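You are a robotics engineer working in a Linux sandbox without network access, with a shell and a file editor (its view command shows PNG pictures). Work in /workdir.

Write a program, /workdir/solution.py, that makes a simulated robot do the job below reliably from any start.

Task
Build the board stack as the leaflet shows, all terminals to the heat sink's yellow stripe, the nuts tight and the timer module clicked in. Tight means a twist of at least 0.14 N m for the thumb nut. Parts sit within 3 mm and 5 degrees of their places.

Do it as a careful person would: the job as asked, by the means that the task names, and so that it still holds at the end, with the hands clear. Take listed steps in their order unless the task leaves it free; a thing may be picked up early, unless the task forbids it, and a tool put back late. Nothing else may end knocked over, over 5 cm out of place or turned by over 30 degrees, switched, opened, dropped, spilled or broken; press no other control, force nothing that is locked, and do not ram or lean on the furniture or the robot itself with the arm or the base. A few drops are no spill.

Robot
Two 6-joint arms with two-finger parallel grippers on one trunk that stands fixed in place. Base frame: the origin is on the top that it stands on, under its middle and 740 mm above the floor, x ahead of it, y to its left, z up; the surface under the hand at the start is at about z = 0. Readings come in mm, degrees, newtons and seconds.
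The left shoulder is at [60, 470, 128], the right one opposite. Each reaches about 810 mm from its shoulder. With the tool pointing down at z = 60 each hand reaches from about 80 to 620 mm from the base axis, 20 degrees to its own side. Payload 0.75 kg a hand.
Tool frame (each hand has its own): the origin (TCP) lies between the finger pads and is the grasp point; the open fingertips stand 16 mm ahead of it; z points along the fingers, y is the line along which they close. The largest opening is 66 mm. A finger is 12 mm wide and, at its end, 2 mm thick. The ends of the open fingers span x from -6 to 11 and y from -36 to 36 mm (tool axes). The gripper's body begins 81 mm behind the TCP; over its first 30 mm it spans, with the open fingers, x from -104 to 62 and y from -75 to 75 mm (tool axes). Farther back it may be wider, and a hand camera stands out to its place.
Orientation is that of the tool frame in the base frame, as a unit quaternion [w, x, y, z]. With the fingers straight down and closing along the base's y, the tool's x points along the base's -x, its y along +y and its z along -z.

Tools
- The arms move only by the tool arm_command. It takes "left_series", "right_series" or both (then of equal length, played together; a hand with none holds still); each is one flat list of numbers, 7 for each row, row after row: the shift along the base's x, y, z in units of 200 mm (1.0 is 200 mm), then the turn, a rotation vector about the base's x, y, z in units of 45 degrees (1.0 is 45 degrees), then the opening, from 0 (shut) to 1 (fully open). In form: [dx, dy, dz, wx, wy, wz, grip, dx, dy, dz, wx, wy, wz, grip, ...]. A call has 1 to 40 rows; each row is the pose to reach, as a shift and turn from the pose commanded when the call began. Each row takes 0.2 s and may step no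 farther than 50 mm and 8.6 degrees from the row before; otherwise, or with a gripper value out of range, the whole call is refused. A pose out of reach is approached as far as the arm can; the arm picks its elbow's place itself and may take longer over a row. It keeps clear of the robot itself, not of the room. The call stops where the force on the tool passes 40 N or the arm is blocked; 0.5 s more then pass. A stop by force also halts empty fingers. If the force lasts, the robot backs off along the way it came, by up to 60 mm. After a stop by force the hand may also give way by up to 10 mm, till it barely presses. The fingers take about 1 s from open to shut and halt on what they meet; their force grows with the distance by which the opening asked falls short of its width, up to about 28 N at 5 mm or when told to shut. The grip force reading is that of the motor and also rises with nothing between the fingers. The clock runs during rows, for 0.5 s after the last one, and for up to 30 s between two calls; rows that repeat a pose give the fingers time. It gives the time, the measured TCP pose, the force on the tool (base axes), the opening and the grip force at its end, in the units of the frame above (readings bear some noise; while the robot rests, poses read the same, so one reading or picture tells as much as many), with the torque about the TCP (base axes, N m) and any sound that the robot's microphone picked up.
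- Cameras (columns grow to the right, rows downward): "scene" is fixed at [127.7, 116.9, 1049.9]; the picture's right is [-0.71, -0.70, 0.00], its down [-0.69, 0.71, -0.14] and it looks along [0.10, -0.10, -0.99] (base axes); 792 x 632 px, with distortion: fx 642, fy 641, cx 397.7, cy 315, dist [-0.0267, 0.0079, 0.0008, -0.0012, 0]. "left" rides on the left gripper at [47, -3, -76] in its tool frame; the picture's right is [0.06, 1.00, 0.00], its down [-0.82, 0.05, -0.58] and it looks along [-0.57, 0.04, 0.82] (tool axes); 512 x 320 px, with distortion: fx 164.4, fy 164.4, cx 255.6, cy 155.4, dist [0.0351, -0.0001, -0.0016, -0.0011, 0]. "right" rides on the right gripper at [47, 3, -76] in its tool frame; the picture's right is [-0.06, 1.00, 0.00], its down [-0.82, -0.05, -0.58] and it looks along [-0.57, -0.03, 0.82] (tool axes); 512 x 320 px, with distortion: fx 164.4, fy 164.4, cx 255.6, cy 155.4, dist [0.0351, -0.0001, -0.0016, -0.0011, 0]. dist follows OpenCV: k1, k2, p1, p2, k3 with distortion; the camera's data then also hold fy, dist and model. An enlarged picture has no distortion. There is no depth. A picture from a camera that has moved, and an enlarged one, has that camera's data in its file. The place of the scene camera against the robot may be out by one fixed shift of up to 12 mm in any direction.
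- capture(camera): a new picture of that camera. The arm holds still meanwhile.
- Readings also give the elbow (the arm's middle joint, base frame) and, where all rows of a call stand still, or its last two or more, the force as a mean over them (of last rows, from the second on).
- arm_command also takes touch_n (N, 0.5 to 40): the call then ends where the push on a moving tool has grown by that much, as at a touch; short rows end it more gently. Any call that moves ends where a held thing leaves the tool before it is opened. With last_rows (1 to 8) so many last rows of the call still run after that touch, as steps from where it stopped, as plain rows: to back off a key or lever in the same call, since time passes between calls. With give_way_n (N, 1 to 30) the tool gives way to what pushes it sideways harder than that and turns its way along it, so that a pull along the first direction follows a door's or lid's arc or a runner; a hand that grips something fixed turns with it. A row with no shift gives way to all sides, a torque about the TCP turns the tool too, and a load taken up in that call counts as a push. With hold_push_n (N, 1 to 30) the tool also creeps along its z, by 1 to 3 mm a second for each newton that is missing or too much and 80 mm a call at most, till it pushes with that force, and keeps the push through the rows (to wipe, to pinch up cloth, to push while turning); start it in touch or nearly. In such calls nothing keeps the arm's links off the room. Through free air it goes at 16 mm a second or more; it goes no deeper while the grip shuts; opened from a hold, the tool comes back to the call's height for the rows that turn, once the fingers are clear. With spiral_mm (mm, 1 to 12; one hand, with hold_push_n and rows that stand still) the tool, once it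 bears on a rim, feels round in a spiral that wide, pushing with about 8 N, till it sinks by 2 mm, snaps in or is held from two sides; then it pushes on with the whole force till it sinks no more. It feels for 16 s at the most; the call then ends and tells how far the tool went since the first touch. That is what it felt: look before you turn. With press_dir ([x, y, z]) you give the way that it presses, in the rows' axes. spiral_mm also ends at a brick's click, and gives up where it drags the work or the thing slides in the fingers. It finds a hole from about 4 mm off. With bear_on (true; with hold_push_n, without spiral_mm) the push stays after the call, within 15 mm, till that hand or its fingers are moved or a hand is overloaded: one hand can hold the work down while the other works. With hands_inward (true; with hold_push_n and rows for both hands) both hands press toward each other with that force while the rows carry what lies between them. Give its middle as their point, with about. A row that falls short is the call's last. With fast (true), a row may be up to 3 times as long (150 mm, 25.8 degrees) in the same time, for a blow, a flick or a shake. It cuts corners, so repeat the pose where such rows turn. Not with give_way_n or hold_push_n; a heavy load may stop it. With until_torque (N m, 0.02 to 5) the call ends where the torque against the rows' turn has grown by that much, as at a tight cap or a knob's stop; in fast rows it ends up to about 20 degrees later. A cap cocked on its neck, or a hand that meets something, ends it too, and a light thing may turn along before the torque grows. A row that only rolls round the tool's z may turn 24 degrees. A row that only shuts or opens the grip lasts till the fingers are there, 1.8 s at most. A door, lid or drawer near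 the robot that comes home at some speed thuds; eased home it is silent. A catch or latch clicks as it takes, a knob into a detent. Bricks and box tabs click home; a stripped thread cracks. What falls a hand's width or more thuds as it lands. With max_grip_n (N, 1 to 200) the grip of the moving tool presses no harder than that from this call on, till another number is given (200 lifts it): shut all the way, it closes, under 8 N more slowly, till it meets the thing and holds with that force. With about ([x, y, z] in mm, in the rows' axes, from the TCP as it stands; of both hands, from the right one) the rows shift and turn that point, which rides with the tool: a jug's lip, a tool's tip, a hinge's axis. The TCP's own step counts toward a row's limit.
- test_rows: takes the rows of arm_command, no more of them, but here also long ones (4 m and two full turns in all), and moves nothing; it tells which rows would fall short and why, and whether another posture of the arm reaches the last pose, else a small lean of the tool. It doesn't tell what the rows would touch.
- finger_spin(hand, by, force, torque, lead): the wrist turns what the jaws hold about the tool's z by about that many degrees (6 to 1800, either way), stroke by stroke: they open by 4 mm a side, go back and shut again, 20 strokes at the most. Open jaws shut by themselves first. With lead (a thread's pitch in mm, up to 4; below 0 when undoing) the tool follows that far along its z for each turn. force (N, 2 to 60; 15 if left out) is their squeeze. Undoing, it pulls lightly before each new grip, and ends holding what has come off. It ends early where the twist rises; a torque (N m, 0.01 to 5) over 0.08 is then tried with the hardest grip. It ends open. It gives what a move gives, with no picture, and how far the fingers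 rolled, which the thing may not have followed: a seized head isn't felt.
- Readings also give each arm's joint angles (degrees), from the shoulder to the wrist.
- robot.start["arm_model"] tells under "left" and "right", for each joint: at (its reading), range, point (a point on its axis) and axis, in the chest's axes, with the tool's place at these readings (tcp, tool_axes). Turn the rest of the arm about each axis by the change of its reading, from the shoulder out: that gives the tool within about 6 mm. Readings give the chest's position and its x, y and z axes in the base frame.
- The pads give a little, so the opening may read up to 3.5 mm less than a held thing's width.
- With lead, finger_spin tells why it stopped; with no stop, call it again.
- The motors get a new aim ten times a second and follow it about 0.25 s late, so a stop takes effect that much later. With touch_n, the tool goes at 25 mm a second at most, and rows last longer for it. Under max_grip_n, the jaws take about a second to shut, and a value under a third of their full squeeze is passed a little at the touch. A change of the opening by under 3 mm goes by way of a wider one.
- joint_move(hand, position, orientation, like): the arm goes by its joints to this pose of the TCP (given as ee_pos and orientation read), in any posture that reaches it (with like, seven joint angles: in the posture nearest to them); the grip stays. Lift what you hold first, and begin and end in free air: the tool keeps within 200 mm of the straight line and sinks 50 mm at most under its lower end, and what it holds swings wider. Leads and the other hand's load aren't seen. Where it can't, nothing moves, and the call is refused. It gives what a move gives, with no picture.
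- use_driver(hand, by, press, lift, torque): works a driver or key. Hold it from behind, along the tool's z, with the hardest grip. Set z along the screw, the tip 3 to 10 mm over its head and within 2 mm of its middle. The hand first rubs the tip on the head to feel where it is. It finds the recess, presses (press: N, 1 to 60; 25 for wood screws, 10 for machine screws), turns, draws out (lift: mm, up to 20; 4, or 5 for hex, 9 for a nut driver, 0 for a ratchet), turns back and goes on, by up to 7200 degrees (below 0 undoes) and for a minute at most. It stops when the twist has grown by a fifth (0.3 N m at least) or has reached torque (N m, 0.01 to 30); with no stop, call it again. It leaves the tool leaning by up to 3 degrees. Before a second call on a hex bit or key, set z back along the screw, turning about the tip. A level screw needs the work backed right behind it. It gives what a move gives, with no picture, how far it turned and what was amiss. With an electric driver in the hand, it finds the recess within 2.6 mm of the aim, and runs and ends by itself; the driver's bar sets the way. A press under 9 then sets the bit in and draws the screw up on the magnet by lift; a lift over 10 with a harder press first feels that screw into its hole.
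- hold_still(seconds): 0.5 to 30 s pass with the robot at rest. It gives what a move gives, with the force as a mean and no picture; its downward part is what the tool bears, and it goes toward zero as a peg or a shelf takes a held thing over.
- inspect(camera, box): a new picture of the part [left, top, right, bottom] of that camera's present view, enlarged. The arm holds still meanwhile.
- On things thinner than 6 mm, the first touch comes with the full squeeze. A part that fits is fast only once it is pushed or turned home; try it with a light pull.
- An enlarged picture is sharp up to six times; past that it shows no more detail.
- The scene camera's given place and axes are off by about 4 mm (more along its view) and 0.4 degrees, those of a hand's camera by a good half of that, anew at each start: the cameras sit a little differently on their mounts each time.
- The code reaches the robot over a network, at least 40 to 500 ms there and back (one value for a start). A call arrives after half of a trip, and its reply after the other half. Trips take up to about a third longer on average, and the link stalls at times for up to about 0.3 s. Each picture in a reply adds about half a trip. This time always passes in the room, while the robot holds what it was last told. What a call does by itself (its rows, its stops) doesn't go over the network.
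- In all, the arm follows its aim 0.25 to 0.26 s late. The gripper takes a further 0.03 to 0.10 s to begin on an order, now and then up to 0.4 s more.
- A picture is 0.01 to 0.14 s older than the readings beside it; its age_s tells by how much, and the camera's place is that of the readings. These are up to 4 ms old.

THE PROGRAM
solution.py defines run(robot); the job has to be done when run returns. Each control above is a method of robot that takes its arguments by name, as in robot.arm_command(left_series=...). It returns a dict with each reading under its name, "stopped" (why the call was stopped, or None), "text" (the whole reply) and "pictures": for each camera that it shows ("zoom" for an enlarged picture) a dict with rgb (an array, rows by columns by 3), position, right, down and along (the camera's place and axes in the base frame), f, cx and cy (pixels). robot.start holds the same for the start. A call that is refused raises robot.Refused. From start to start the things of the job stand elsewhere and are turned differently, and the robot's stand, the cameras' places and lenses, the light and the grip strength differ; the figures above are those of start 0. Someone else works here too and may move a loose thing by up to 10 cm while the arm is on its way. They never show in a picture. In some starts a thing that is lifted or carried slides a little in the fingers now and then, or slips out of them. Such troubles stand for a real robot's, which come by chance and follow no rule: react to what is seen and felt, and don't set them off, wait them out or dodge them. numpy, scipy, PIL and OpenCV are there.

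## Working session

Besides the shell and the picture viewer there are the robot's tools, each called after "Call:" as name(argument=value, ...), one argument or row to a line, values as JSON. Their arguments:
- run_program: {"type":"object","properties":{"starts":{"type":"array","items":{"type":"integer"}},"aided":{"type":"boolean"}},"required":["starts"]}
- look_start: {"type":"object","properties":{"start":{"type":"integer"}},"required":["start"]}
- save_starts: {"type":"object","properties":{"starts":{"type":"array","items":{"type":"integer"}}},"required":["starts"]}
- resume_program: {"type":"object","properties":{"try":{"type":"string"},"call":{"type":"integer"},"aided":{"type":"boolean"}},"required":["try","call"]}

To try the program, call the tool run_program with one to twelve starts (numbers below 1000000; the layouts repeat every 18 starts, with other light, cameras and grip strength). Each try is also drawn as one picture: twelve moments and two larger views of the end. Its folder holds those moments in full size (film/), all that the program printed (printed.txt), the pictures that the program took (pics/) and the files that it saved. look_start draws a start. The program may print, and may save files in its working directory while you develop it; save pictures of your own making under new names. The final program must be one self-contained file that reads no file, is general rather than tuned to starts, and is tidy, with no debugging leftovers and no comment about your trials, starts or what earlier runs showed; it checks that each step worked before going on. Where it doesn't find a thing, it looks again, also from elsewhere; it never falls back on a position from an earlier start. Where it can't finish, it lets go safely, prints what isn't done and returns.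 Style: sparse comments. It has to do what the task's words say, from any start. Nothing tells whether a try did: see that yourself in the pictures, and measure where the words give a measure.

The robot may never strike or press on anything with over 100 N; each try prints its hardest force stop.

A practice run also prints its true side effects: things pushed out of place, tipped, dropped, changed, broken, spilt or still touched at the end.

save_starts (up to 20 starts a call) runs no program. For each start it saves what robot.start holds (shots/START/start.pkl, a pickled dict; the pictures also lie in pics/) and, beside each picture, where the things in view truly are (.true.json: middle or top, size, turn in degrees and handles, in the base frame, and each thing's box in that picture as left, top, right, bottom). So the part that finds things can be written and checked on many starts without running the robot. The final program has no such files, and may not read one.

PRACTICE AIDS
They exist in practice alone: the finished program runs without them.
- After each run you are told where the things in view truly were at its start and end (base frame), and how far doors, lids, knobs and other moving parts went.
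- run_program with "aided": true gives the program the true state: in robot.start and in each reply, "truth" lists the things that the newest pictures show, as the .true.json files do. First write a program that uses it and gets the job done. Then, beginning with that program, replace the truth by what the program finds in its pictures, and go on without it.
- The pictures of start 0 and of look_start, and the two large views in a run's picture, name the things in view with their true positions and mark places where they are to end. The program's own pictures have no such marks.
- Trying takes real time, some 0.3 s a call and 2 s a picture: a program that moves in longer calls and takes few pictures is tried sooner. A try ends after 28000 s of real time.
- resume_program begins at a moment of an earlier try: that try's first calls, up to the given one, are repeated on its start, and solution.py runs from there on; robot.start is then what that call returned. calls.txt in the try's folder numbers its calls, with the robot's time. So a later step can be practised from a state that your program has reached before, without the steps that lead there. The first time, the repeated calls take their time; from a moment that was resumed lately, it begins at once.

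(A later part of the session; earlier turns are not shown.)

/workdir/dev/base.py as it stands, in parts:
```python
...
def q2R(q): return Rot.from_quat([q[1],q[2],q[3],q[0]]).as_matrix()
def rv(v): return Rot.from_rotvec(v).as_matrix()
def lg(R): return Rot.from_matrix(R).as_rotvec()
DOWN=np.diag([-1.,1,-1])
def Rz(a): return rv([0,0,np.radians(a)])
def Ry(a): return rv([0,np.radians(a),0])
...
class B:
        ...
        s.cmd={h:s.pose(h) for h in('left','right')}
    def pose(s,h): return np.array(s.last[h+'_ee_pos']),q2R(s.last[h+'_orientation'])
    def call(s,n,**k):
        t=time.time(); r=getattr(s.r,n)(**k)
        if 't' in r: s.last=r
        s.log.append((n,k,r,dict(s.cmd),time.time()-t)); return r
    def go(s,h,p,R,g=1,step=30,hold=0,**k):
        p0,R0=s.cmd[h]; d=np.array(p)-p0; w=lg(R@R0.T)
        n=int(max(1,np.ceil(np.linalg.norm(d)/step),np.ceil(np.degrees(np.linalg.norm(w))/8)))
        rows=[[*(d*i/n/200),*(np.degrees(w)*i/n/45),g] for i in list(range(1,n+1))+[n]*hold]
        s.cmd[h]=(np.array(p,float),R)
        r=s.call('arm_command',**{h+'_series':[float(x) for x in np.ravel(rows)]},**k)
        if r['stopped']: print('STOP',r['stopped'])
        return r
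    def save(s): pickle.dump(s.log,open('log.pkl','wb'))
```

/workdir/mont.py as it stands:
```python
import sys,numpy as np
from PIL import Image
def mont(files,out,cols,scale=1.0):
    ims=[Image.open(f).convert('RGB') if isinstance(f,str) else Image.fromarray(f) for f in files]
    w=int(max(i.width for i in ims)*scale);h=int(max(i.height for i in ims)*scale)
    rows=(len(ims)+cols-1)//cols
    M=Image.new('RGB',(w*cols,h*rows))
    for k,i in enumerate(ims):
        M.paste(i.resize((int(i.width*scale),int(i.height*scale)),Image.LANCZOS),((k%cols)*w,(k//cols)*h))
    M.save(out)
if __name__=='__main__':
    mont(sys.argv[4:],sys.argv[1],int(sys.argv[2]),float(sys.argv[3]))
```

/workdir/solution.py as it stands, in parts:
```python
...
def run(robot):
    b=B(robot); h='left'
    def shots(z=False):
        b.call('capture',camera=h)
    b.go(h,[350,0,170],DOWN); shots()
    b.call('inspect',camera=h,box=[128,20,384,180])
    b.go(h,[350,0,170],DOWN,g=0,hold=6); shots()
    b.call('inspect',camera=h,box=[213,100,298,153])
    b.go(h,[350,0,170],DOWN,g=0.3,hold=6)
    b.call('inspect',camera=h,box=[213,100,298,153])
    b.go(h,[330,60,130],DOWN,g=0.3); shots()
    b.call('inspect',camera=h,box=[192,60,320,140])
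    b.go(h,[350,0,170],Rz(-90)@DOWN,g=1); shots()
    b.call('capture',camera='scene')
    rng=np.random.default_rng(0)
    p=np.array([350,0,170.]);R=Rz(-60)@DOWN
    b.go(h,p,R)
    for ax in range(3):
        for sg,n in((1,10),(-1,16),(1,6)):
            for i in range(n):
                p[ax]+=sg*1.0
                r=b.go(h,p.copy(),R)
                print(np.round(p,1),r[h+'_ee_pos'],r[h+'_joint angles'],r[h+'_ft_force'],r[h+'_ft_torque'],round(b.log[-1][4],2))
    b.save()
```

Call:
run_program(
  starts=[2],
)

```text
start 2: the program ran to its end; ended at 119 s after 111 calls; force stops 0; side effects: none; picture: runs/004_start2/film.png
truly, at the start (base frame, mm): stacking board middle [140.0, 253.0, 18.0], turned 15.0 degrees; stacking board middle [172.0, 89.0, 9.0], turned -179.0 degrees; stacking board middle [325.0, 349.0, 18.0], turned -37.0 degrees; spacer middle [447.0, -83.0, 12.0], turned 163.0 degrees; spacer middle [216.0, -215.0, 12.0], turned -119.0 degrees; spacer middle [258.0, -234.0, 12.0], turned 130.0 degrees; spacer middle [422.0, -225.0, 18.0], turned 23.0 degrees; spacer middle [242.0, -165.0, 12.0], turned -156.0 degrees; spacer middle [456.0, -379.0, 6.0], turned -11.0 degrees; spacer middle [500.0, -244.0, 6.0], turned 86.0 degrees; spacer middle [446.0, -24.0, 12.0], turned -158.0 degrees; thumb nut middle [444.0, 15.0, 7.0], turned -139.0 degrees; thumb nut middle [344.0, 132.0, 7.0], turned 75.0 degrees; thumb nut middle [308.0, -420.0, 7.0], turned -3.0 degrees; thumb nut middle [270.0, -73.0, 7.0], turned 61.0 degrees; timer module middle [116.0, -220.0, 14.0], turned -11.0 degrees
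truly, at the end (base frame, mm): stacking board middle [140.0, 253.0, 18.0], turned 15.0 degrees; stacking board middle [172.0, 89.0, 9.0], turned -179.0 degrees; stacking board middle [325.0, 349.0, 18.0], turned -37.0 degrees; spacer middle [447.0, -83.0, 12.0], turned 163.0 degrees; spacer middle [216.0, -215.0, 12.0], turned -119.0 degrees; spacer middle [258.0, -234.0, 12.0], turned 130.0 degrees; spacer middle [422.0, -225.0, 18.0], turned 23.0 degrees; spacer middle [242.0, -165.0, 12.0], turned -156.0 degrees; spacer middle [456.0, -379.0, 6.0], turned -11.0 degrees; spacer middle [500.0, -244.0, 6.0], turned 86.0 degrees; spacer middle [446.0, -24.0, 12.0], turned -158.0 degrees; thumb nut middle [444.0, 15.0, 7.0], turned -139.0 degrees; thumb nut middle [344.0, 132.0, 7.0], turned 75.0 degrees; thumb nut middle [308.0, -420.0, 7.0], turned -3.0 degrees; thumb nut middle [270.0, -73.0, 7.0], turned 61.0 degrees; timer module middle [116.0, -220.0, 14.0], turned -11.0 degrees
.2, 49.8, 0.0, 21.0, 1.1, 109.9, -1.5] [2.5, -4.7, 1.9] [0.11, 0.05, 0.01] 0.99
[350.   0. 177.] [346.0, 2.1, 174.5] [58.2, 49.9, 0.0, 21.0, 1.1, 109.9, -1.5] [1.0, -2.5, 2.0] [0.08, 0.06, 0.0] 1.12
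[350.   0. 176.] [346.4, 1.9, 171.2] [58.1, 49.7, 0.0, 21.9, 1.1, 109.3, -1.5] [2.0, -4.8, 2.7] [0.12, 0.08, -0.03] 1.16
[350.   0. 175.] [346.6, 1.7, 169.6] [58.1, 49.7, 0.0, 22.4, 1.1, 109.0, -1.5] [4.0, -5.3, 2.2] [0.11, 0.07, -0.06] 0.92
[350.   0. 174.] [346.7, 1.6, 169.2] [58.1, 49.7, 0.0, 22.5, 1.1, 108.9, -1.5] [3.4, -5.0, 2.9] [0.12, 0.06, 0.04] 2.07
[350.   0. 173.] [346.7, 1.7, 160.0] [58.1, 49.4, 0.0, 24.8, 1.1, 107.6, -1.5] [6.1, -8.1, 2.8] [0.11, 0.04, 0.01] 1.07
[350.   0. 172.] [346.5, 2.1, 155.0] [58.1, 49.3, 0.0, 26.0, 1.1, 107.0, -1.6] [6.4, -10.4, 2.7] [0.14, 0.04, -0.01] 0.86
[350.   0. 171.] [346.7, 1.9, 155.1] [58.1, 49.3, 0.0, 26.1, 1.1, 106.8, -1.6] [6.5, -9.7, 3.3] [0.14, 0.07, -0.01] 0.91
[350.   0. 170.] [346.8, 1.7, 154.7] [58.1, 49.2, 0.0, 26.3, 1.1, 106.7, -1.6] [6.4, -10.3, 2.0] [0.11, 0.06, -0.01] 0.9
[350.   0. 169.] [346.9, 1.6, 153.0] [58.1, 49.1, 0.0, 26.7, 1.1, 106.3, -1.6] [6.3, -10.5, 3.1] [0.11, 0.06, -0.03] 0.93
[350.   0. 168.] [346.5, 2.1, 148.5] [58.1, 48.6, 0.0, 28.6, 1.1, 105.2, -1.6] [7.1, -10.6, 2.7] [0.09, 0.1, 0.02] 1.86
[350.   0. 167.] [346.5, 2.1, 148.5] [58.1, 48.5, 0.0, 28.7, 1.1, 105.1, -1.6] [5.8, -9.6, 2.1] [0.09, 0.09, 0.01] 0.95
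[350.   0. 166.] [346.7, 2.1, 148.0] [58.1, 48.5, 0.0, 29.0, 1.1, 104.9, -1.6] [6.2, -11.2, 2.3] [0.13, 0.11, 0.0] 0.85
[350.   0. 165.] [346.8, 1.8, 146.1] [58.1, 48.4, 0.0, 29.4, 1.1, 104.5, -1.6] [6.5, -10.2, 2.8] [0.12, 0.05, 0.05] 0.83
[350.   0. 164.] [346.8, 1.7, 145.6] [58.1, 48.4, 0.0, 29.6, 1.1, 104.4, -1.6] [7.2, -11.3, 3.0] [0.12, 0.07, -0.01] 0.98
[350.   0. 165.] [346.8, 1.7, 145.6] [58.1, 48.4, 0.0, 29.6, 1.1, 104.4, -1.6] [0.7, -1.9, -2.0] [-0.11, -0.1, 0.0] 1.0
[350.   0. 166.] [346.5, 2.1, 146.2] [58.1, 48.3, 0.0, 29.5, 1.1, 104.6, -1.6] [-0.4, 1.5, -3.6] [-0.12, -0.09, 0.02] 1.91
[350.   0. 167.] [346.3, 2.6, 147.7] [58.1, 48.3, 0.0, 29.3, 1.1, 104.8, -1.6] [-1.1, 2.1, -2.4] [-0.08, -0.08, 0.03] 0.98
[350.   0. 168.] [346.9, 2.2, 153.3] [58.1, 48.4, 0.0, 28.1, 1.1, 105.5, -1.6] [-2.3, 3.6, -3.5] [-0.13, -0.07, 0.0] 0.93
[350.   0. 169.] [346.8, 2.3, 154.5] [58.1, 48.4, 0.0, 27.8, 1.1, 105.7, -1.6] [-2.4, 4.5, -3.2] [-0.13, -0.08, 0.0] 1.1
[350.   0. 170.] [346.8, 2.1, 161.7] [58.1, 48.4, 0.0, 26.3, 1.1, 106.6, -1.6] [0.8, -1.4, -0.2] [0.02, 0.0, -0.01] 0.95
```

```bash
cd /workdir; D=$(ls -d runs/*|tail -1); ls $D $D/pics | tr '\n' ' '; awk 'NR<=32 || (NR>64 && NR%2==0)' $D/printed.txt
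```

```text
runs/004_start2: calls.txt film film.png log.pkl pics printed.txt solution.py  runs/004_start2/pics: 000_left.json 000_left.png 000_right.json 000_right.png 000_scene.json 000_scene.png 002_left.json 002_left.png 003_zoom.json 003_zoom.png 006_left.json 006_left.png 007_zoom.json 007_zoom.png 009_zoom.json 009_zoom.png 012_left.json 012_left.png 013_zoom.json 013_zoom.png 015_left.json 015_left.png 016_scene.json 016_scene.png [351.   0. 170.] [350.1, 1.5, 157.2] [57.9, 50.3, 0.0, 23.6, 1.0, 107.9, -1.9] [-2.0, 3.7, -3.6] [-0.13, -0.16, -0.01] 1.12
[352.   0. 170.] [350.3, 1.4, 165.9] [57.9, 50.6, 0.0, 21.4, 1.1, 109.1, -1.9] [-3.7, 6.3, -2.9] [-0.08, -0.11, 0.03] 1.26
[353.   0. 170.] [350.4, 1.0, 172.5] [57.9, 50.8, 0.0, 19.6, 1.1, 110.0, -1.9] [-3.8, 7.1, -2.4] [-0.11, -0.07, 0.01] 1.26
[354.   0. 170.] [351.4, 1.5, 170.6] [57.8, 50.6, 0.0, 20.3, 1.1, 109.5, -1.9] [1.4, -4.2, 1.8] [0.12, 0.06, -0.02] 1.52
[355.   0. 170.] [352.6, 1.2, 171.7] [57.7, 51.8, 0.0, 17.7, 1.1, 110.8, -2.0] [-4.0, 5.5, -1.8] [-0.06, -0.09, 0.01] 2.15
[356.   0. 170.] [353.9, 1.2, 171.6] [57.6, 52.7, 0.0, 16.1, 1.1, 111.6, -2.0] [-3.0, 2.2, -0.5] [-0.05, -0.06, 0.05] 1.38
[357.   0. 170.] [354.6, 1.2, 171.9] [57.5, 53.3, 0.0, 14.8, 1.1, 112.2, -2.1] [-3.2, 3.6, -0.5] [-0.03, -0.07, 0.02] 1.11
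[358.   0. 170.] [355.4, 1.5, 162.3] [57.4, 53.8, 0.0, 15.8, 1.1, 111.8, -2.2] [1.4, -2.1, -0.2] [0.11, 0.02, 0.01] 1.15
[359.   0. 170.] [356.5, 2.0, 169.3] [57.3, 54.1, 0.0, 13.7, 1.1, 112.7, -2.3] [-2.1, 1.5, 0.1] [-0.07, -0.09, 0.03] 1.14
[360.   0. 170.] [356.9, 1.7, 171.1] [57.3, 54.2, 0.0, 13.1, 1.1, 112.9, -2.3] [-2.1, 2.3, 0.1] [-0.1, -0.08, 0.04] 1.83
[359.   0. 170.] [356.7, 1.7, 166.1] [57.3, 54.9, 0.0, 12.8, 1.1, 113.1, -2.3] [0.3, -0.6, 0.3] [0.13, 0.08, 0.05] 0.9
[358.   0. 170.] [356.7, 1.8, 149.9] [57.3, 54.7, 0.0, 16.6, 1.1, 111.4, -2.3] [3.8, -5.2, -0.6] [0.14, 0.07, 0.0] 1.04
[357.   0. 170.] [356.1, 2.7, 150.0] [57.3, 52.6, 0.0, 20.6, 1.1, 109.2, -2.3] [5.7, -8.0, 0.6] [0.11, 0.05, 0.03] 0.98
[356.   0. 170.] [356.0, 2.8, 150.1] [57.3, 52.5, 0.0, 20.8, 1.1, 109.2, -2.3] [6.5, -8.0, 2.5] [0.11, 0.04, 0.03] 0.87
[355.   0. 170.] [354.8, 3.0, 150.6] [57.4, 51.7, 0.0, 22.4, 1.1, 108.4, -2.3] [6.2, -9.7, 1.9] [0.12, 0.07, -0.02] 1.85
[354.   0. 170.] [353.5, 2.9, 150.5] [57.5, 51.1, 0.0, 23.4, 1.1, 107.9, -2.2] [6.8, -10.4, 2.5] [0.08, 0.06, 0.01] 1.15
[353.   0. 170.] [352.2, 3.0, 150.8] [57.6, 50.7, 0.0, 24.1, 1.1, 107.6, -2.1] [6.2, -10.2, 2.2] [0.11, 0.06, 0.01] 1.01
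[352.   0. 170.] [352.0, 3.0, 151.0] [57.6, 50.7, 0.0, 24.2, 1.1, 107.6, -2.1] [5.3, -10.6, 2.0] [0.12, 0.04, 0.01] 1.4
[351.   0. 170.] [350.2, 2.6, 150.7] [57.8, 50.0, 0.0, 25.5, 1.1, 106.9, -1.9] [6.7, -11.1, 1.4] [0.07, 0.07, 0.02] 1.17
[350.   0. 170.] [348.7, 2.6, 151.3] [57.9, 49.6, 0.0, 26.2, 1.1, 106.7, -1.8] [7.8, -10.5, 2.6] [0.15, 0.09, 0.0] 2.19
[349.   0. 170.] [348.2, 2.8, 151.1] [58.0, 49.1, 0.0, 27.2, 1.1, 106.1, -1.8] [6.7, -11.1, 2.8] [0.13, 0.06, -0.04] 1.19
[348.   0. 170.] [346.3, 2.6, 151.4] [58.1, 48.7, 0.0, 27.9, 1.1, 105.8, -1.6] [7.4, -11.7, 2.5] [0.1, 0.06, -0.03] 1.21
[347.   0. 170.] [345.7, 2.8, 150.8] [58.2, 48.3, 0.0, 28.7, 1.1, 105.4, -1.6] [7.7, -10.9, 3.1] [0.1, 0.09, -0.03] 1.09
[346.   0. 170.] [344.2, 2.8, 150.5] [58.3, 47.8, 0.0, 29.7, 1.1, 104.9, -1.5] [8.1, -11.7, 2.4] [0.1, 0.07, -0.01] 1.18
[345.   0. 170.] [344.0, 2.8, 150.6] [58.3, 47.8, 0.0, 29.7, 1.1, 104.9, -1.5] [6.2, -11.1, 2.4] [0.11, 0.08, -0.02] 2.14
[344.   0. 170.] [343.2, 3.0, 150.6] [58.4, 47.4, 0.0, 30.6, 1.1, 104.5, -1.4] [7.1, -10.9, 2.5] [0.09, 0.07, -0.03] 1.14
[345.   0. 170.] [343.1, 2.9, 150.9] [58.4, 47.4, 0.0, 30.5, 1.1, 104.5, -1.4] [1.5, -2.3, -2.0] [-0.08, -0.07, 0.0] 0.94
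[346.   0. 170.] [343.1, 2.6, 153.7] [58.4, 47.4, 0.0, 29.9, 1.1, 104.8, -1.4] [-1.5, 4.0, -3.5] [-0.13, -0.08, 0.01] 0.93
[347.   0. 170.] [343.1, 2.5, 154.2] [58.4, 47.3, 0.0, 29.9, 1.1, 104.8, -1.4] [0.4, -2.2, -0.9] [-0.05, -0.02, 0.0] 0.96
[348.   0. 170.] [343.6, 2.1, 158.5] [58.4, 47.4, 0.0, 28.9, 1.1, 105.3, -1.4] [-2.9, 3.8, -2.6] [-0.11, -0.05, 0.02] 1.85
[349.   0. 170.] [343.9, 2.0, 162.5] [58.3, 47.4, 0.0, 28.0, 1.1, 105.7, -1.4] [-4.0, 6.3, -3.1] [-0.11, -0.06, 0.03] 0.93
[350.   0. 170.] [345.1, 1.9, 166.3] [58.2, 47.5, 0.0, 27.1, 1.1, 106.1, -1.5] [-5.6, 8.7, -3.5] [-0.12, -0.04, 0.02] 0.97
[350.   0. 172.] [345.7, 1.2, 153.2] [58.2, 49.5, 0.0, 26.1, 1.1, 106.9, -1.5] [-0.9, 1.7, -3.2] [-0.08, -0.07, 0.05] 1.04
[350.   0. 174.] [346.0, 1.4, 159.6] [58.2, 49.5, 0.0, 24.7, 1.1, 107.7, -1.5] [-1.8, 3.4, -3.5] [-0.12, -0.05, -0.03] 1.1
[350.   0. 176.] [345.8, 1.5, 166.6] [58.2, 49.7, 0.0, 22.9, 1.1, 108.8, -1.5] [-3.5, 4.7, -2.6] [-0.12, -0.07, 0.03] 1.99
[350.   0. 178.] [346.0, 2.0, 172.1] [58.2, 49.9, 0.0, 21.5, 1.1, 109.7, -1.5] [-4.2, 5.8, -3.1] [-0.12, -0.06, 0.0] 1.12
[350.   0. 180.] [345.9, 2.7, 178.6] [58.2, 50.1, 0.0, 19.7, 1.1, 110.8, -1.6] [-4.0, 5.8, -2.0] [-0.13, -0.08, 0.01] 1.07
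[350.   0. 178.] [345.9, 2.0, 174.8] [58.2, 49.8, 0.0, 21.0, 1.1, 109.9, -1.5] [2.5, -4.7, 1.9] [0.11, 0.05, 0.01] 0.99
[350.   0. 176.] [346.4, 1.9, 171.2] [58.1, 49.7, 0.0, 21.9, 1.1, 109.3, -1.5] [2.0, -4.8, 2.7] [0.12, 0.08, -0.03] 1.16
[350.   0. 174.] [346.7, 1.6, 169.2] [58.1, 49.7, 0.0, 22.5, 1.1, 108.9, -1.5] [3.4, -5.0, 2.9] [0.12, 0.06, 0.04] 2.07
[350.   0. 172.] [346.5, 2.1, 155.0] [58.1, 49.3, 0.0, 26.0, 1.1, 107.0, -1.6] [6.4, -10.4, 2.7] [0.14, 0.04, -0.01] 0.86
[350.   0. 170.] [346.8, 1.7, 154.7] [58.1, 49.2, 0.0, 26.3, 1.1, 106.7, -1.6] [6.4, -10.3, 2.0] [0.11, 0.06, -0.01] 0.9
[350.   0. 168.] [346.5, 2.1, 148.5] [58.1, 48.6, 0.0, 28.6, 1.1, 105.2, -1.6] [7.1, -10.6, 2.7] [0.09, 0.1, 0.02] 1.86
[350.   0. 166.] [346.7, 2.1, 148.0] [58.1, 48.5, 0.0, 29.0, 1.1, 104.9, -1.6] [6.2, -11.2, 2.3] [0.13, 0.11, 0.0] 0.85
[350.   0. 164.] [346.8, 1.7, 145.6] [58.1, 48.4, 0.0, 29.6, 1.1, 104.4, -1.6] [7.2, -11.3, 3.0] [0.12, 0.07, -0.01] 0.98
[350.   0. 166.] [346.5, 2.1, 146.2] [58.1, 48.3, 0.0, 29.5, 1.1, 104.6, -1.6] [-0.4, 1.5, -3.6] [-0.12, -0.09, 0.02] 1.91
[350.   0. 168.] [346.9, 2.2, 153.3] [58.1, 48.4, 0.0, 28.1, 1.1, 105.5, -1.6] [-2.3, 3.6, -3.5] [-0.13, -0.07, 0.0] 0.93
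[350.   0. 170.] [346.8, 2.1, 161.7] [58.1, 48.4, 0.0, 26.3, 1.1, 106.6, -1.6] [0.8, -1.4, -0.2] [0.02, 0.0, -0.01] 0.95
```

```bash
cd /workdir; cat >> dev/base.py <<'E'
class Kin:
    def __init__(s,start,h):
        m=start['arm_model'][h]; i=[0,1,3,4,5,6]
        C=np.array(start['chest axes']).T; c=np.array(start['chest position'])
        s.at=np.radians(m['at'])[i]; s.lim=np.radians(m['range'])[i]
        s.pt=np.array(m['point'])[i]@C.T+c; a=np.array(m['axis'])[i]@C.T; s.ax=a/np.linalg.norm(a,axis=1)[:,None]
        s.p=C@np.array(m['tcp'])+c; s.R=Rot.from_matrix(C@np.array(m['tool_axes']).T).as_matrix()
    def fk(s,q,jac=False):
        R=np.eye(3); t=np.zeros(3); P=[];A=[]
        Rs=Rot.from_rotvec(s.ax*(q-s.at)[:,None]).as_matrix()
        for i in range(6):
            P.append(R@s.pt[i]+t); A.append(R@s.ax[i])
            t=t+R@(s.pt[i]-Rs[i]@s.pt[i]); R=R@Rs[i]
        p=R@s.p+t
        if not jac: return p,R@s.R
        A=np.array(A);P=np.array(P)
        return p,R@s.R,np.vstack([np.cross(A,p-P).T,A.T]),P
    def ik(s,p,R,q):
        q=q.copy()
        for _ in range(50):
            p1,R1,J,_=s.fk(q,True); e=np.r_[p-p1,200*lg(R@R1.T)]; J=J*np.array([1,1,1,200,200,200])[:,None]
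            if np.abs(e).max()<1e-3: break
            d=np.linalg.solve(J.T@J+10*np.eye(6),J.T@e); q+=d*min(1,0.3/np.abs(d).max())
        return q
def J6(r,h): return np.radians(r[h+'_joint angles'])[[0,1,3,4,5,6]]
E
cat > tmp/an.py <<'E'
import sys; sys.path.insert(0,'/workdir/dev')
from base import *
import matplotlib; matplotlib.use('Agg'); import matplotlib.pyplot as plt
L=pickle.load(open(sys.argv[1]+'/log.pkl','rb')); h='left'; K=Kin(L[0][2],h)
Q=[];C=[];T=[]
for e in L[1:]:
    if e[0]!='arm_command': continue
    r=e[2]; q=K.ik(np.array(r[h+'_ee_pos']),q2R(r[h+'_orientation']),J6(r,h)); c=K.ik(*e[3][h],q)
    J=K.fk(q,True)[2]
    Q.append(q);C.append(c);T.append(J.T@np.r_[np.array(r[h+'_ft_force'])/1000,r[h+'_ft_torque']])
Q,C=np.degrees(Q)[6:],np.degrees(C)[6:];T=np.array(T)[6:]
f,a=plt.subplots(6,2,figsize=(14,10))
for j in range(6): a[j,0].plot(C[:,j]);a[j,0].plot(Q[:,j],'.-');a[j,1].plot(T[:,j],'.-')
plt.tight_layout();plt.savefig('/workdir/tmp/a.png',dpi=80)
E
python3 tmp/an.py runs/004_start2; cd runs/004_start2/pics; python3 /workdir/mont.py /workdir/tmp/b.png 3 1 002_left.png 003_zoom.png 006_left.png 007_zoom.png 009_zoom.png 012_left.png 013_zoom.png 015_left.png
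```

```text
Traceback (most recent call last):
  File "/workdir/tmp/an.py", line 3, in <module>
    import matplotlib; matplotlib.use('Agg'); import matplotlib.pyplot as plt
    ^^^^^^^^^^^^^^^^^
ModuleNotFoundError: No module named 'matplotlib'
```

View /workdir/tmp/b.png

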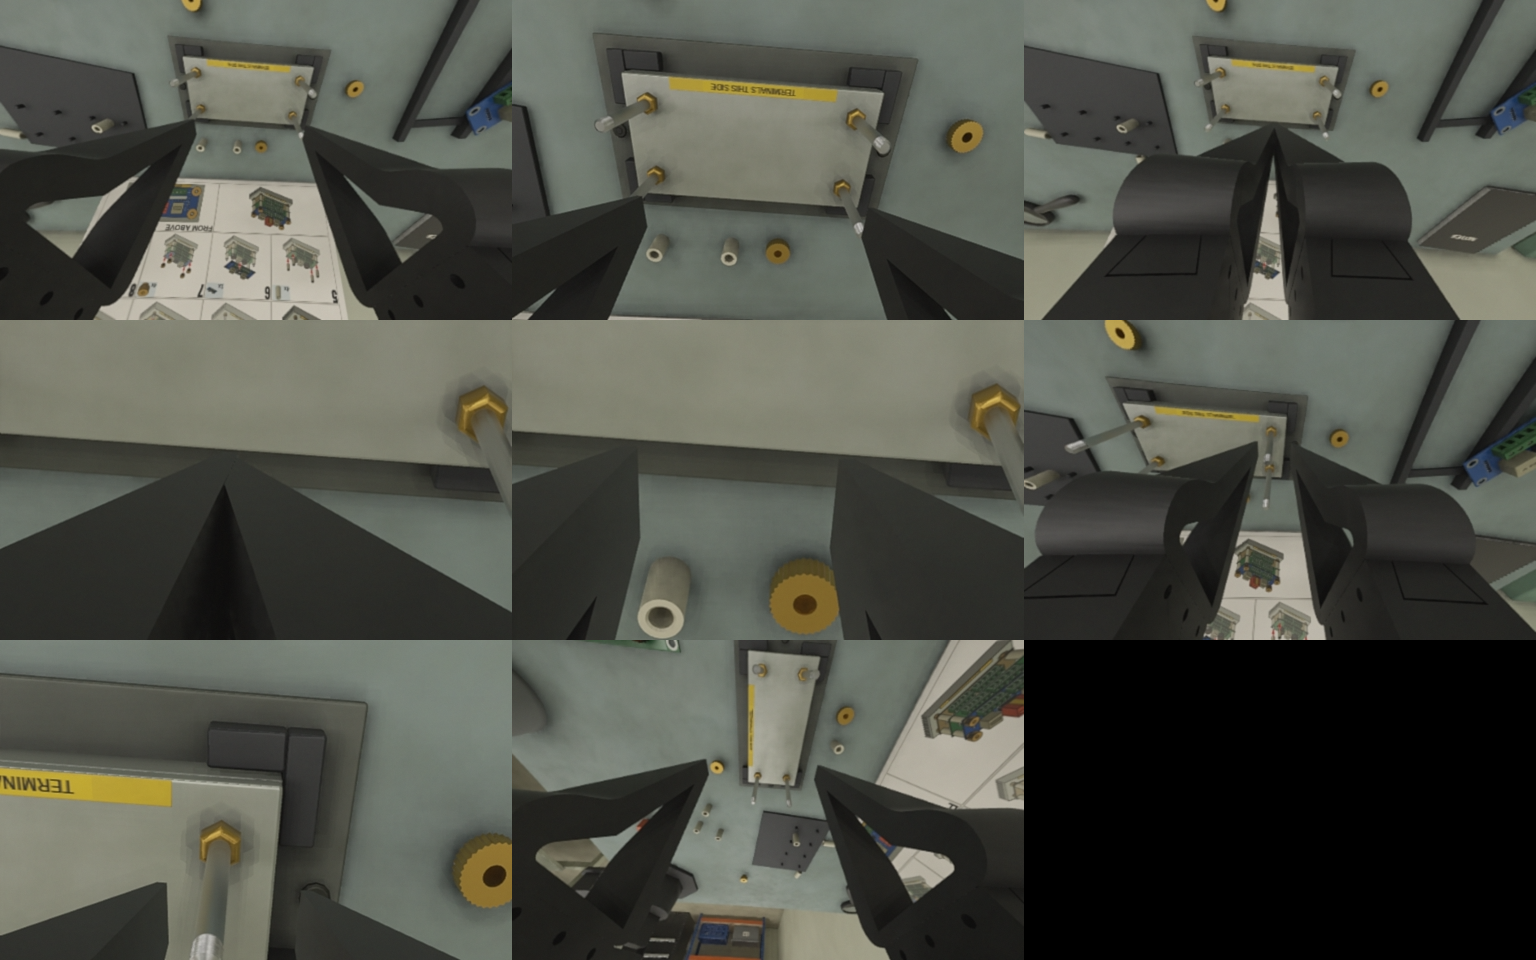

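```bash
cd /workdir; cat > dev/plot.py <<'E'
import numpy as np, cv2
COL=[(200,60,0),(0,120,255),(0,160,0),(0,0,220),(160,0,160),(90,90,90)]
def panel(series,w=560,h=140,title='',xs=None):
    im=np.full((h,w,3),255,np.uint8)
    lo=min(np.min(s) for s in series);hi=max(np.max(s) for s in series)+1e-9
    for k,s in enumerate(series):
        x=np.arange(len(s)) if xs is None else np.asarray(xs)
        P=np.c_[45+(x-x.min())/(np.ptp(x)+1e-9)*(w-50),h-6-(np.asarray(s)-lo)/(hi-lo)*(h-12)].astype(np.int32)
        if xs is None: cv2.polylines(im,[P],False,COL[k%6],1,cv2.LINE_AA)
        for p in P: cv2.circle(im,tuple(int(v) for v in p),1 if xs is None else 2,COL[k%6],-1)
    if lo<0<hi:
        y=int(h-6+lo/(hi-lo)*(h-12)); cv2.line(im,(45,y),(w,y),(200,200,200))
    for t,y in((f'{hi:.2f}',12),(f'{lo:.2f}',h-4),(title,h//2)): cv2.putText(im,t,(0,y),0,0.38,(0,0,0))
    cv2.rectangle(im,(0,0),(w-1,h-1),(150,150,150)); return im
def grid(P,cols,f='/workdir/tmp/a.png'):
    while len(P)%cols: P.append(np.zeros_like(P[0]))
    cv2.imwrite(f,np.vstack([np.hstack(P[i:i+cols]) for i in range(0,len(P),cols)]))
E
sed -i 's/^import matplotlib.*/from plot import */; /^f,a=plt/,$d' tmp/an.py; cat >> tmp/an.py <<'E'
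P=[]
for j in range(6): P+=[panel([C[:,j],Q[:,j]],title=f'q{j}'),panel([T[:,j]],title='tau')]
grid(P,2)
E
python3 tmp/an.py runs/004_start2
```

```text
(no output)
```

View /workdir/tmp/a.png

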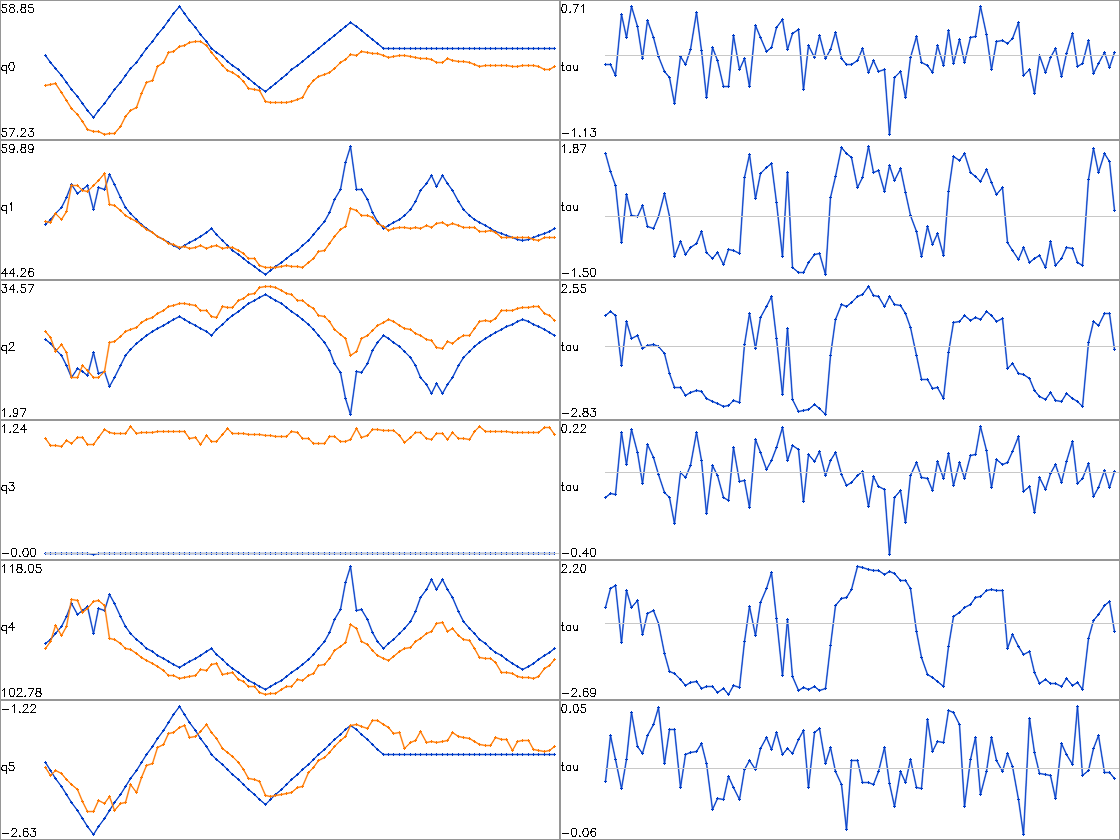

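```bash
cd /workdir; cat dev/base.py > solution.py; cat >> solution.py <<'E'
def run(robot):
    b=B(robot); h='left'
    for k in b.cmd: b.cmd[k]=(b.cmd[k][0],DOWN)
    rng=np.random.default_rng(0)
    p=np.array([300,70,130.]);R=Rz(-60)@DOWN
    b.go(h,p.copy(),R)
    for ax in range(3):
        for sg,n in((1,10),(-1,16),(1,6)):
            for i in range(n):
                p[ax]+=sg*1.0
                r=b.go(h,p.copy(),R)
    for i in range(25):
        p2=p+rng.uniform(-1,1,3)*[20,20,15]; R2=rv(rng.normal(size=3)*0.05)@R
        b.go(h,p2,R2); b.go(h,p2,R2,hold=5)
    H=np.array([351,-8,30.])
    for h,sy in(('left',470),('right',-470)):
        K=Kin(robot.start,h); n=0
        while n<24:
            p=H+[rng.uniform(-100,40),rng.uniform(-100,160)*np.sign(sy),rng.uniform(100,190)]
            az=np.degrees(np.arctan2(p[1]-sy,p[0]-60))
            R=Rz(az+rng.uniform(-100,100))@Ry(rng.uniform(-35,35))@DOWN
            if n%3==2: R=R@Rz(180)
            q0=J6(b.last,h); q=K.ik(p,R,q0)
            if np.linalg.norm(K.fk(q)[0]-p)>0.1 or (q<K.lim[:,0]+0.1).any() or (q>K.lim[:,1]-0.1).any() or q[2]<0.5 or abs(q[5]-q0[5])>2.5: continue
            if (p+R@[-130,0,-130])[0]>470 or (p+R@[60,0,-200])[0]>470: continue
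            c=p+R@[47,0,-76]; Rc=R@np.array([[0,1,0],[-.82,0,-.57],[-.57,0,.82]]).T
            X=(H+np.array([[a,bb,z] for a in(-35,35) for bb in(-80,80) for z in(-10,50)])-c)@Rc
            uv=X[:,:2]/X[:,2:]*164.4+[256,155]
            if uv[:,1].min()<5 or uv[:,1].max()>150 or uv[:,0].min()<60 or uv[:,0].max()>450: continue
            n+=1; b.go(h,p,R,hold=1)
            b.call('inspect',camera=h,box=[int(x) for x in(*uv.min(0)-5,*uv.max(0)+5)])
        b.go(h,[300,np.sign(sy)*300,220],Rz(-30*np.sign(sy))@DOWN)
    b.save()
E
```

```text
(no output)
```

Call:
run_program(
  starts=[2,20],
)

```text
start 2: the program ran to its end; ended at 375 s after 245 calls; force stops 0; side effects: none; picture: runs/005_start2/film.png
truly, at the start (base frame, mm): stacking board middle [140.0, 253.0, 18.0], turned 15.0 degrees; stacking board middle [172.0, 89.0, 9.0], turned -179.0 degrees; stacking board middle [325.0, 349.0, 18.0], turned -37.0 degrees; spacer middle [447.0, -83.0, 12.0], turned 163.0 degrees; spacer middle [216.0, -215.0, 12.0], turned -119.0 degrees; spacer middle [258.0, -234.0, 12.0], turned 130.0 degrees; spacer middle [422.0, -225.0, 18.0], turned 23.0 degrees; spacer middle [242.0, -165.0, 12.0], turned -156.0 degrees; spacer middle [456.0, -379.0, 6.0], turned -11.0 degrees; spacer middle [500.0, -244.0, 6.0], turned 86.0 degrees; spacer middle [446.0, -24.0, 12.0], turned -158.0 degrees; thumb nut middle [444.0, 15.0, 7.0], turned -139.0 degrees; thumb nut middle [344.0, 132.0, 7.0], turned 75.0 degrees; thumb nut middle [308.0, -420.0, 7.0], turned -3.0 degrees; thumb nut middle [270.0, -73.0, 7.0], turned 61.0 degrees; timer module middle [116.0, -220.0, 14.0], turned -11.0 degrees
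truly, at the end (base frame, mm): stacking board middle [140.0, 253.0, 18.0], turned 15.0 degrees; stacking board middle [172.0, 89.0, 9.0], turned -179.0 degrees; stacking board middle [325.0, 349.0, 18.0], turned -37.0 degrees; spacer middle [447.0, -83.0, 12.0], turned 163.0 degrees; spacer middle [216.0, -215.0, 12.0], turned -119.0 degrees; spacer middle [258.0, -234.0, 12.0], turned 130.0 degrees; spacer middle [422.0, -225.0, 18.0], turned 23.0 degrees; spacer middle [242.0, -165.0, 12.0], turned -156.0 degrees; spacer middle [456.0, -379.0, 6.0], turned -11.0 degrees; spacer middle [500.0, -244.0, 6.0], turned 86.0 degrees; spacer middle [446.0, -24.0, 12.0], turned -158.0 degrees; thumb nut middle [444.0, 15.0, 7.0], turned -139.0 degrees; thumb nut middle [344.0, 132.0, 7.0], turned 75.0 degrees; thumb nut middle [308.0, -420.0, 7.0], turned -3.0 degrees; thumb nut middle [270.0, -73.0, 7.0], turned 61.0 degrees; timer module middle [116.0, -220.0, 14.0], turned -11.0 degrees

start 20: the program ran to its end; ended at 321 s after 245 calls; force stops 0; side effects: none; picture: runs/005_start20/film.png
truly, at the start (base frame, mm): stacking board middle [140.0, 253.0, 18.0], turned 15.0 degrees; stacking board middle [172.0, 89.0, 9.0], turned -179.0 degrees; stacking board middle [325.0, 349.0, 18.0], turned -37.0 degrees; spacer middle [447.0, -83.0, 12.0], turned 163.0 degrees; spacer middle [216.0, -215.0, 12.0], turned -119.0 degrees; spacer middle [258.0, -234.0, 12.0], turned 130.0 degrees; spacer middle [422.0, -225.0, 18.0], turned 23.0 degrees; spacer middle [242.0, -165.0, 12.0], turned -156.0 degrees; spacer middle [456.0, -379.0, 6.0], turned -11.0 degrees; spacer middle [500.0, -244.0, 6.0], turned 86.0 degrees; spacer middle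 [446.0, -24.0, 12.0], turned -158.0 degrees; thumb nut middle [444.0, 15.0, 7.0], turned -139.0 degrees; thumb nut middle [344.0, 132.0, 7.0], turned 75.0 degrees; thumb nut middle [308.0, -420.0, 7.0], turned -3.0 degrees; thumb nut middle [270.0, -73.0, 7.0], turned 61.0 degrees; timer module middle [116.0, -220.0, 14.0], turned -11.0 degrees
truly, at the end (base frame, mm): stacking board middle [140.0, 253.0, 18.0], turned 15.0 degrees; stacking board middle [172.0, 89.0, 9.0], turned -179.0 degrees; stacking board middle [325.0, 349.0, 18.0], turned -37.0 degrees; spacer middle [447.0, -83.0, 12.0], turned 163.0 degrees; spacer middle [216.0, -215.0, 12.0], turned -119.0 degrees; spacer middle [258.0, -234.0, 12.0], turned 130.0 degrees; spacer middle [422.0, -225.0, 18.0], turned 23.0 degrees; spacer middle [242.0, -165.0, 12.0], turned -156.0 degrees; spacer middle [456.0, -379.0, 6.0], turned -11.0 degrees; spacer middle [500.0, -244.0, 6.0], turned 86.0 degrees; spacer middle [446.0, -24.0, 12.0], turned -158.0 degrees; thumb nut middle [444.0, 15.0, 7.0], turned -139.0 degrees; thumb nut middle [344.0, 132.0, 7.0], turned 75.0 degrees; thumb nut middle [308.0, -420.0, 7.0], turned -3.0 degrees; thumb nut middle [270.0, -73.0, 7.0], turned 61.0 degrees; timer module middle [116.0, -220.0, 14.0], turned -11.0 degrees
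```

```bash
cd /workdir; sed -i 's/\[6:\]/[:147]/g' tmp/an.py; sed -i 's/panel(\[T\[:,j\]\],title=.tau.)/panel([Q[:,j]-C[:,j]],title="err")/' tmp/an.py; python3 tmp/an.py runs/005_start2
```

```text
(no output)
```

View /workdir/tmp/a.png

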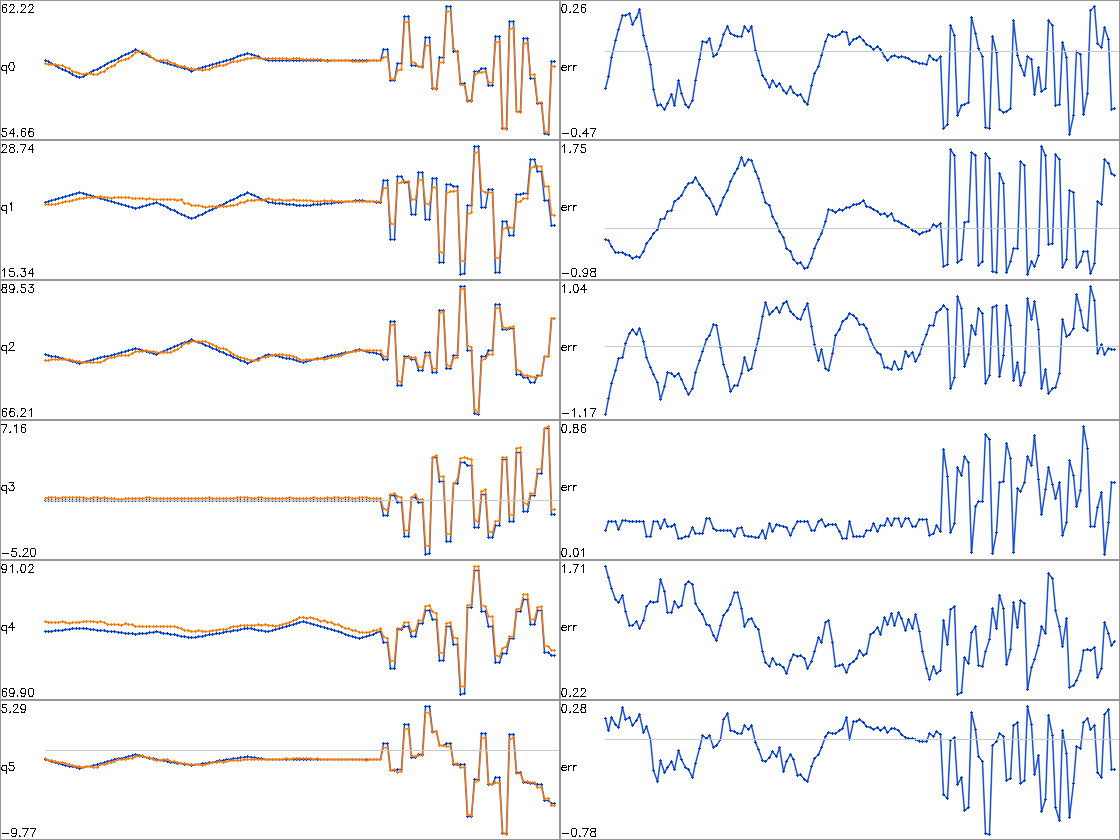

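```bash
cd /workdir; cat > tmp/an2.py <<'E'
import sys; sys.path.insert(0,'/workdir/dev')
from base import *
from plot import *
np.set_printoptions(precision=2,suppress=True,linewidth=200)
P=[]
for d in sys.argv[1:]:
  L=pickle.load(open(d+'/log.pkl','rb')); h='left'; K=Kin(L[0][2],h)
  Q=[];C=[];E=[]
  for e in L[1:]:
    if e[0]!='arm_command': continue
    r=e[2]; q=K.ik(np.array(r[h+'_ee_pos']),q2R(r[h+'_orientation']),J6(r,h)); c=K.ik(*e[3][h],q)
    Q.append(J6(r,h));C.append(c);E.append(np.r_[K.fk(J6(r,h))[0]-r[h+'_ee_pos'],np.degrees(q-J6(r,h))])
  E=np.array(E);print(E[:147].mean(0),E[:147].std(0),E[147:172].mean(0),E[147:172].std(0),sep='\n')
  Q,C=np.degrees(Q),np.degrees(C)
  i=np.arange(97,147,2)
  P.append([panel([(Q-C)[i,j],(Q-C)[i+1,j]],xs=C[i,j]-Q[i-1,j],title=f'q{j}') for j in range(6)])
grid([p for a in zip(*P) for p in a],2)
E
python3 tmp/an2.py runs/005_start2 runs/005_start20; cd runs/005_start20/pics;  F=($(ls *zoom.png)); python3 /workdir/mont.py /workdir/tmp/b.png 4 0.7 ${F[@]:20:12}
```

```text
[-0.18  0.08 -0.17 -0.01  0.03 -0.07 -0.01  0.05 -0.03]
[0.24 0.2  0.31 0.03 0.05 0.07 0.04 0.06 0.06]
[-0.19  0.07 -0.09 -0.02  0.04 -0.09  0.02  0.05 -0.06]
[0.22 0.2  0.35 0.04 0.08 0.11 0.05 0.1  0.06]
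[-0.27  0.08 -0.15 -0.02  0.04 -0.09  0.    0.05 -0.03]
[0.27 0.21 0.31 0.04 0.05 0.07 0.05 0.08 0.06]
[-0.22  0.1  -0.09 -0.02  0.05 -0.08 -0.01  0.04 -0.02]
[0.29 0.21 0.32 0.04 0.06 0.08 0.07 0.08 0.07]
```

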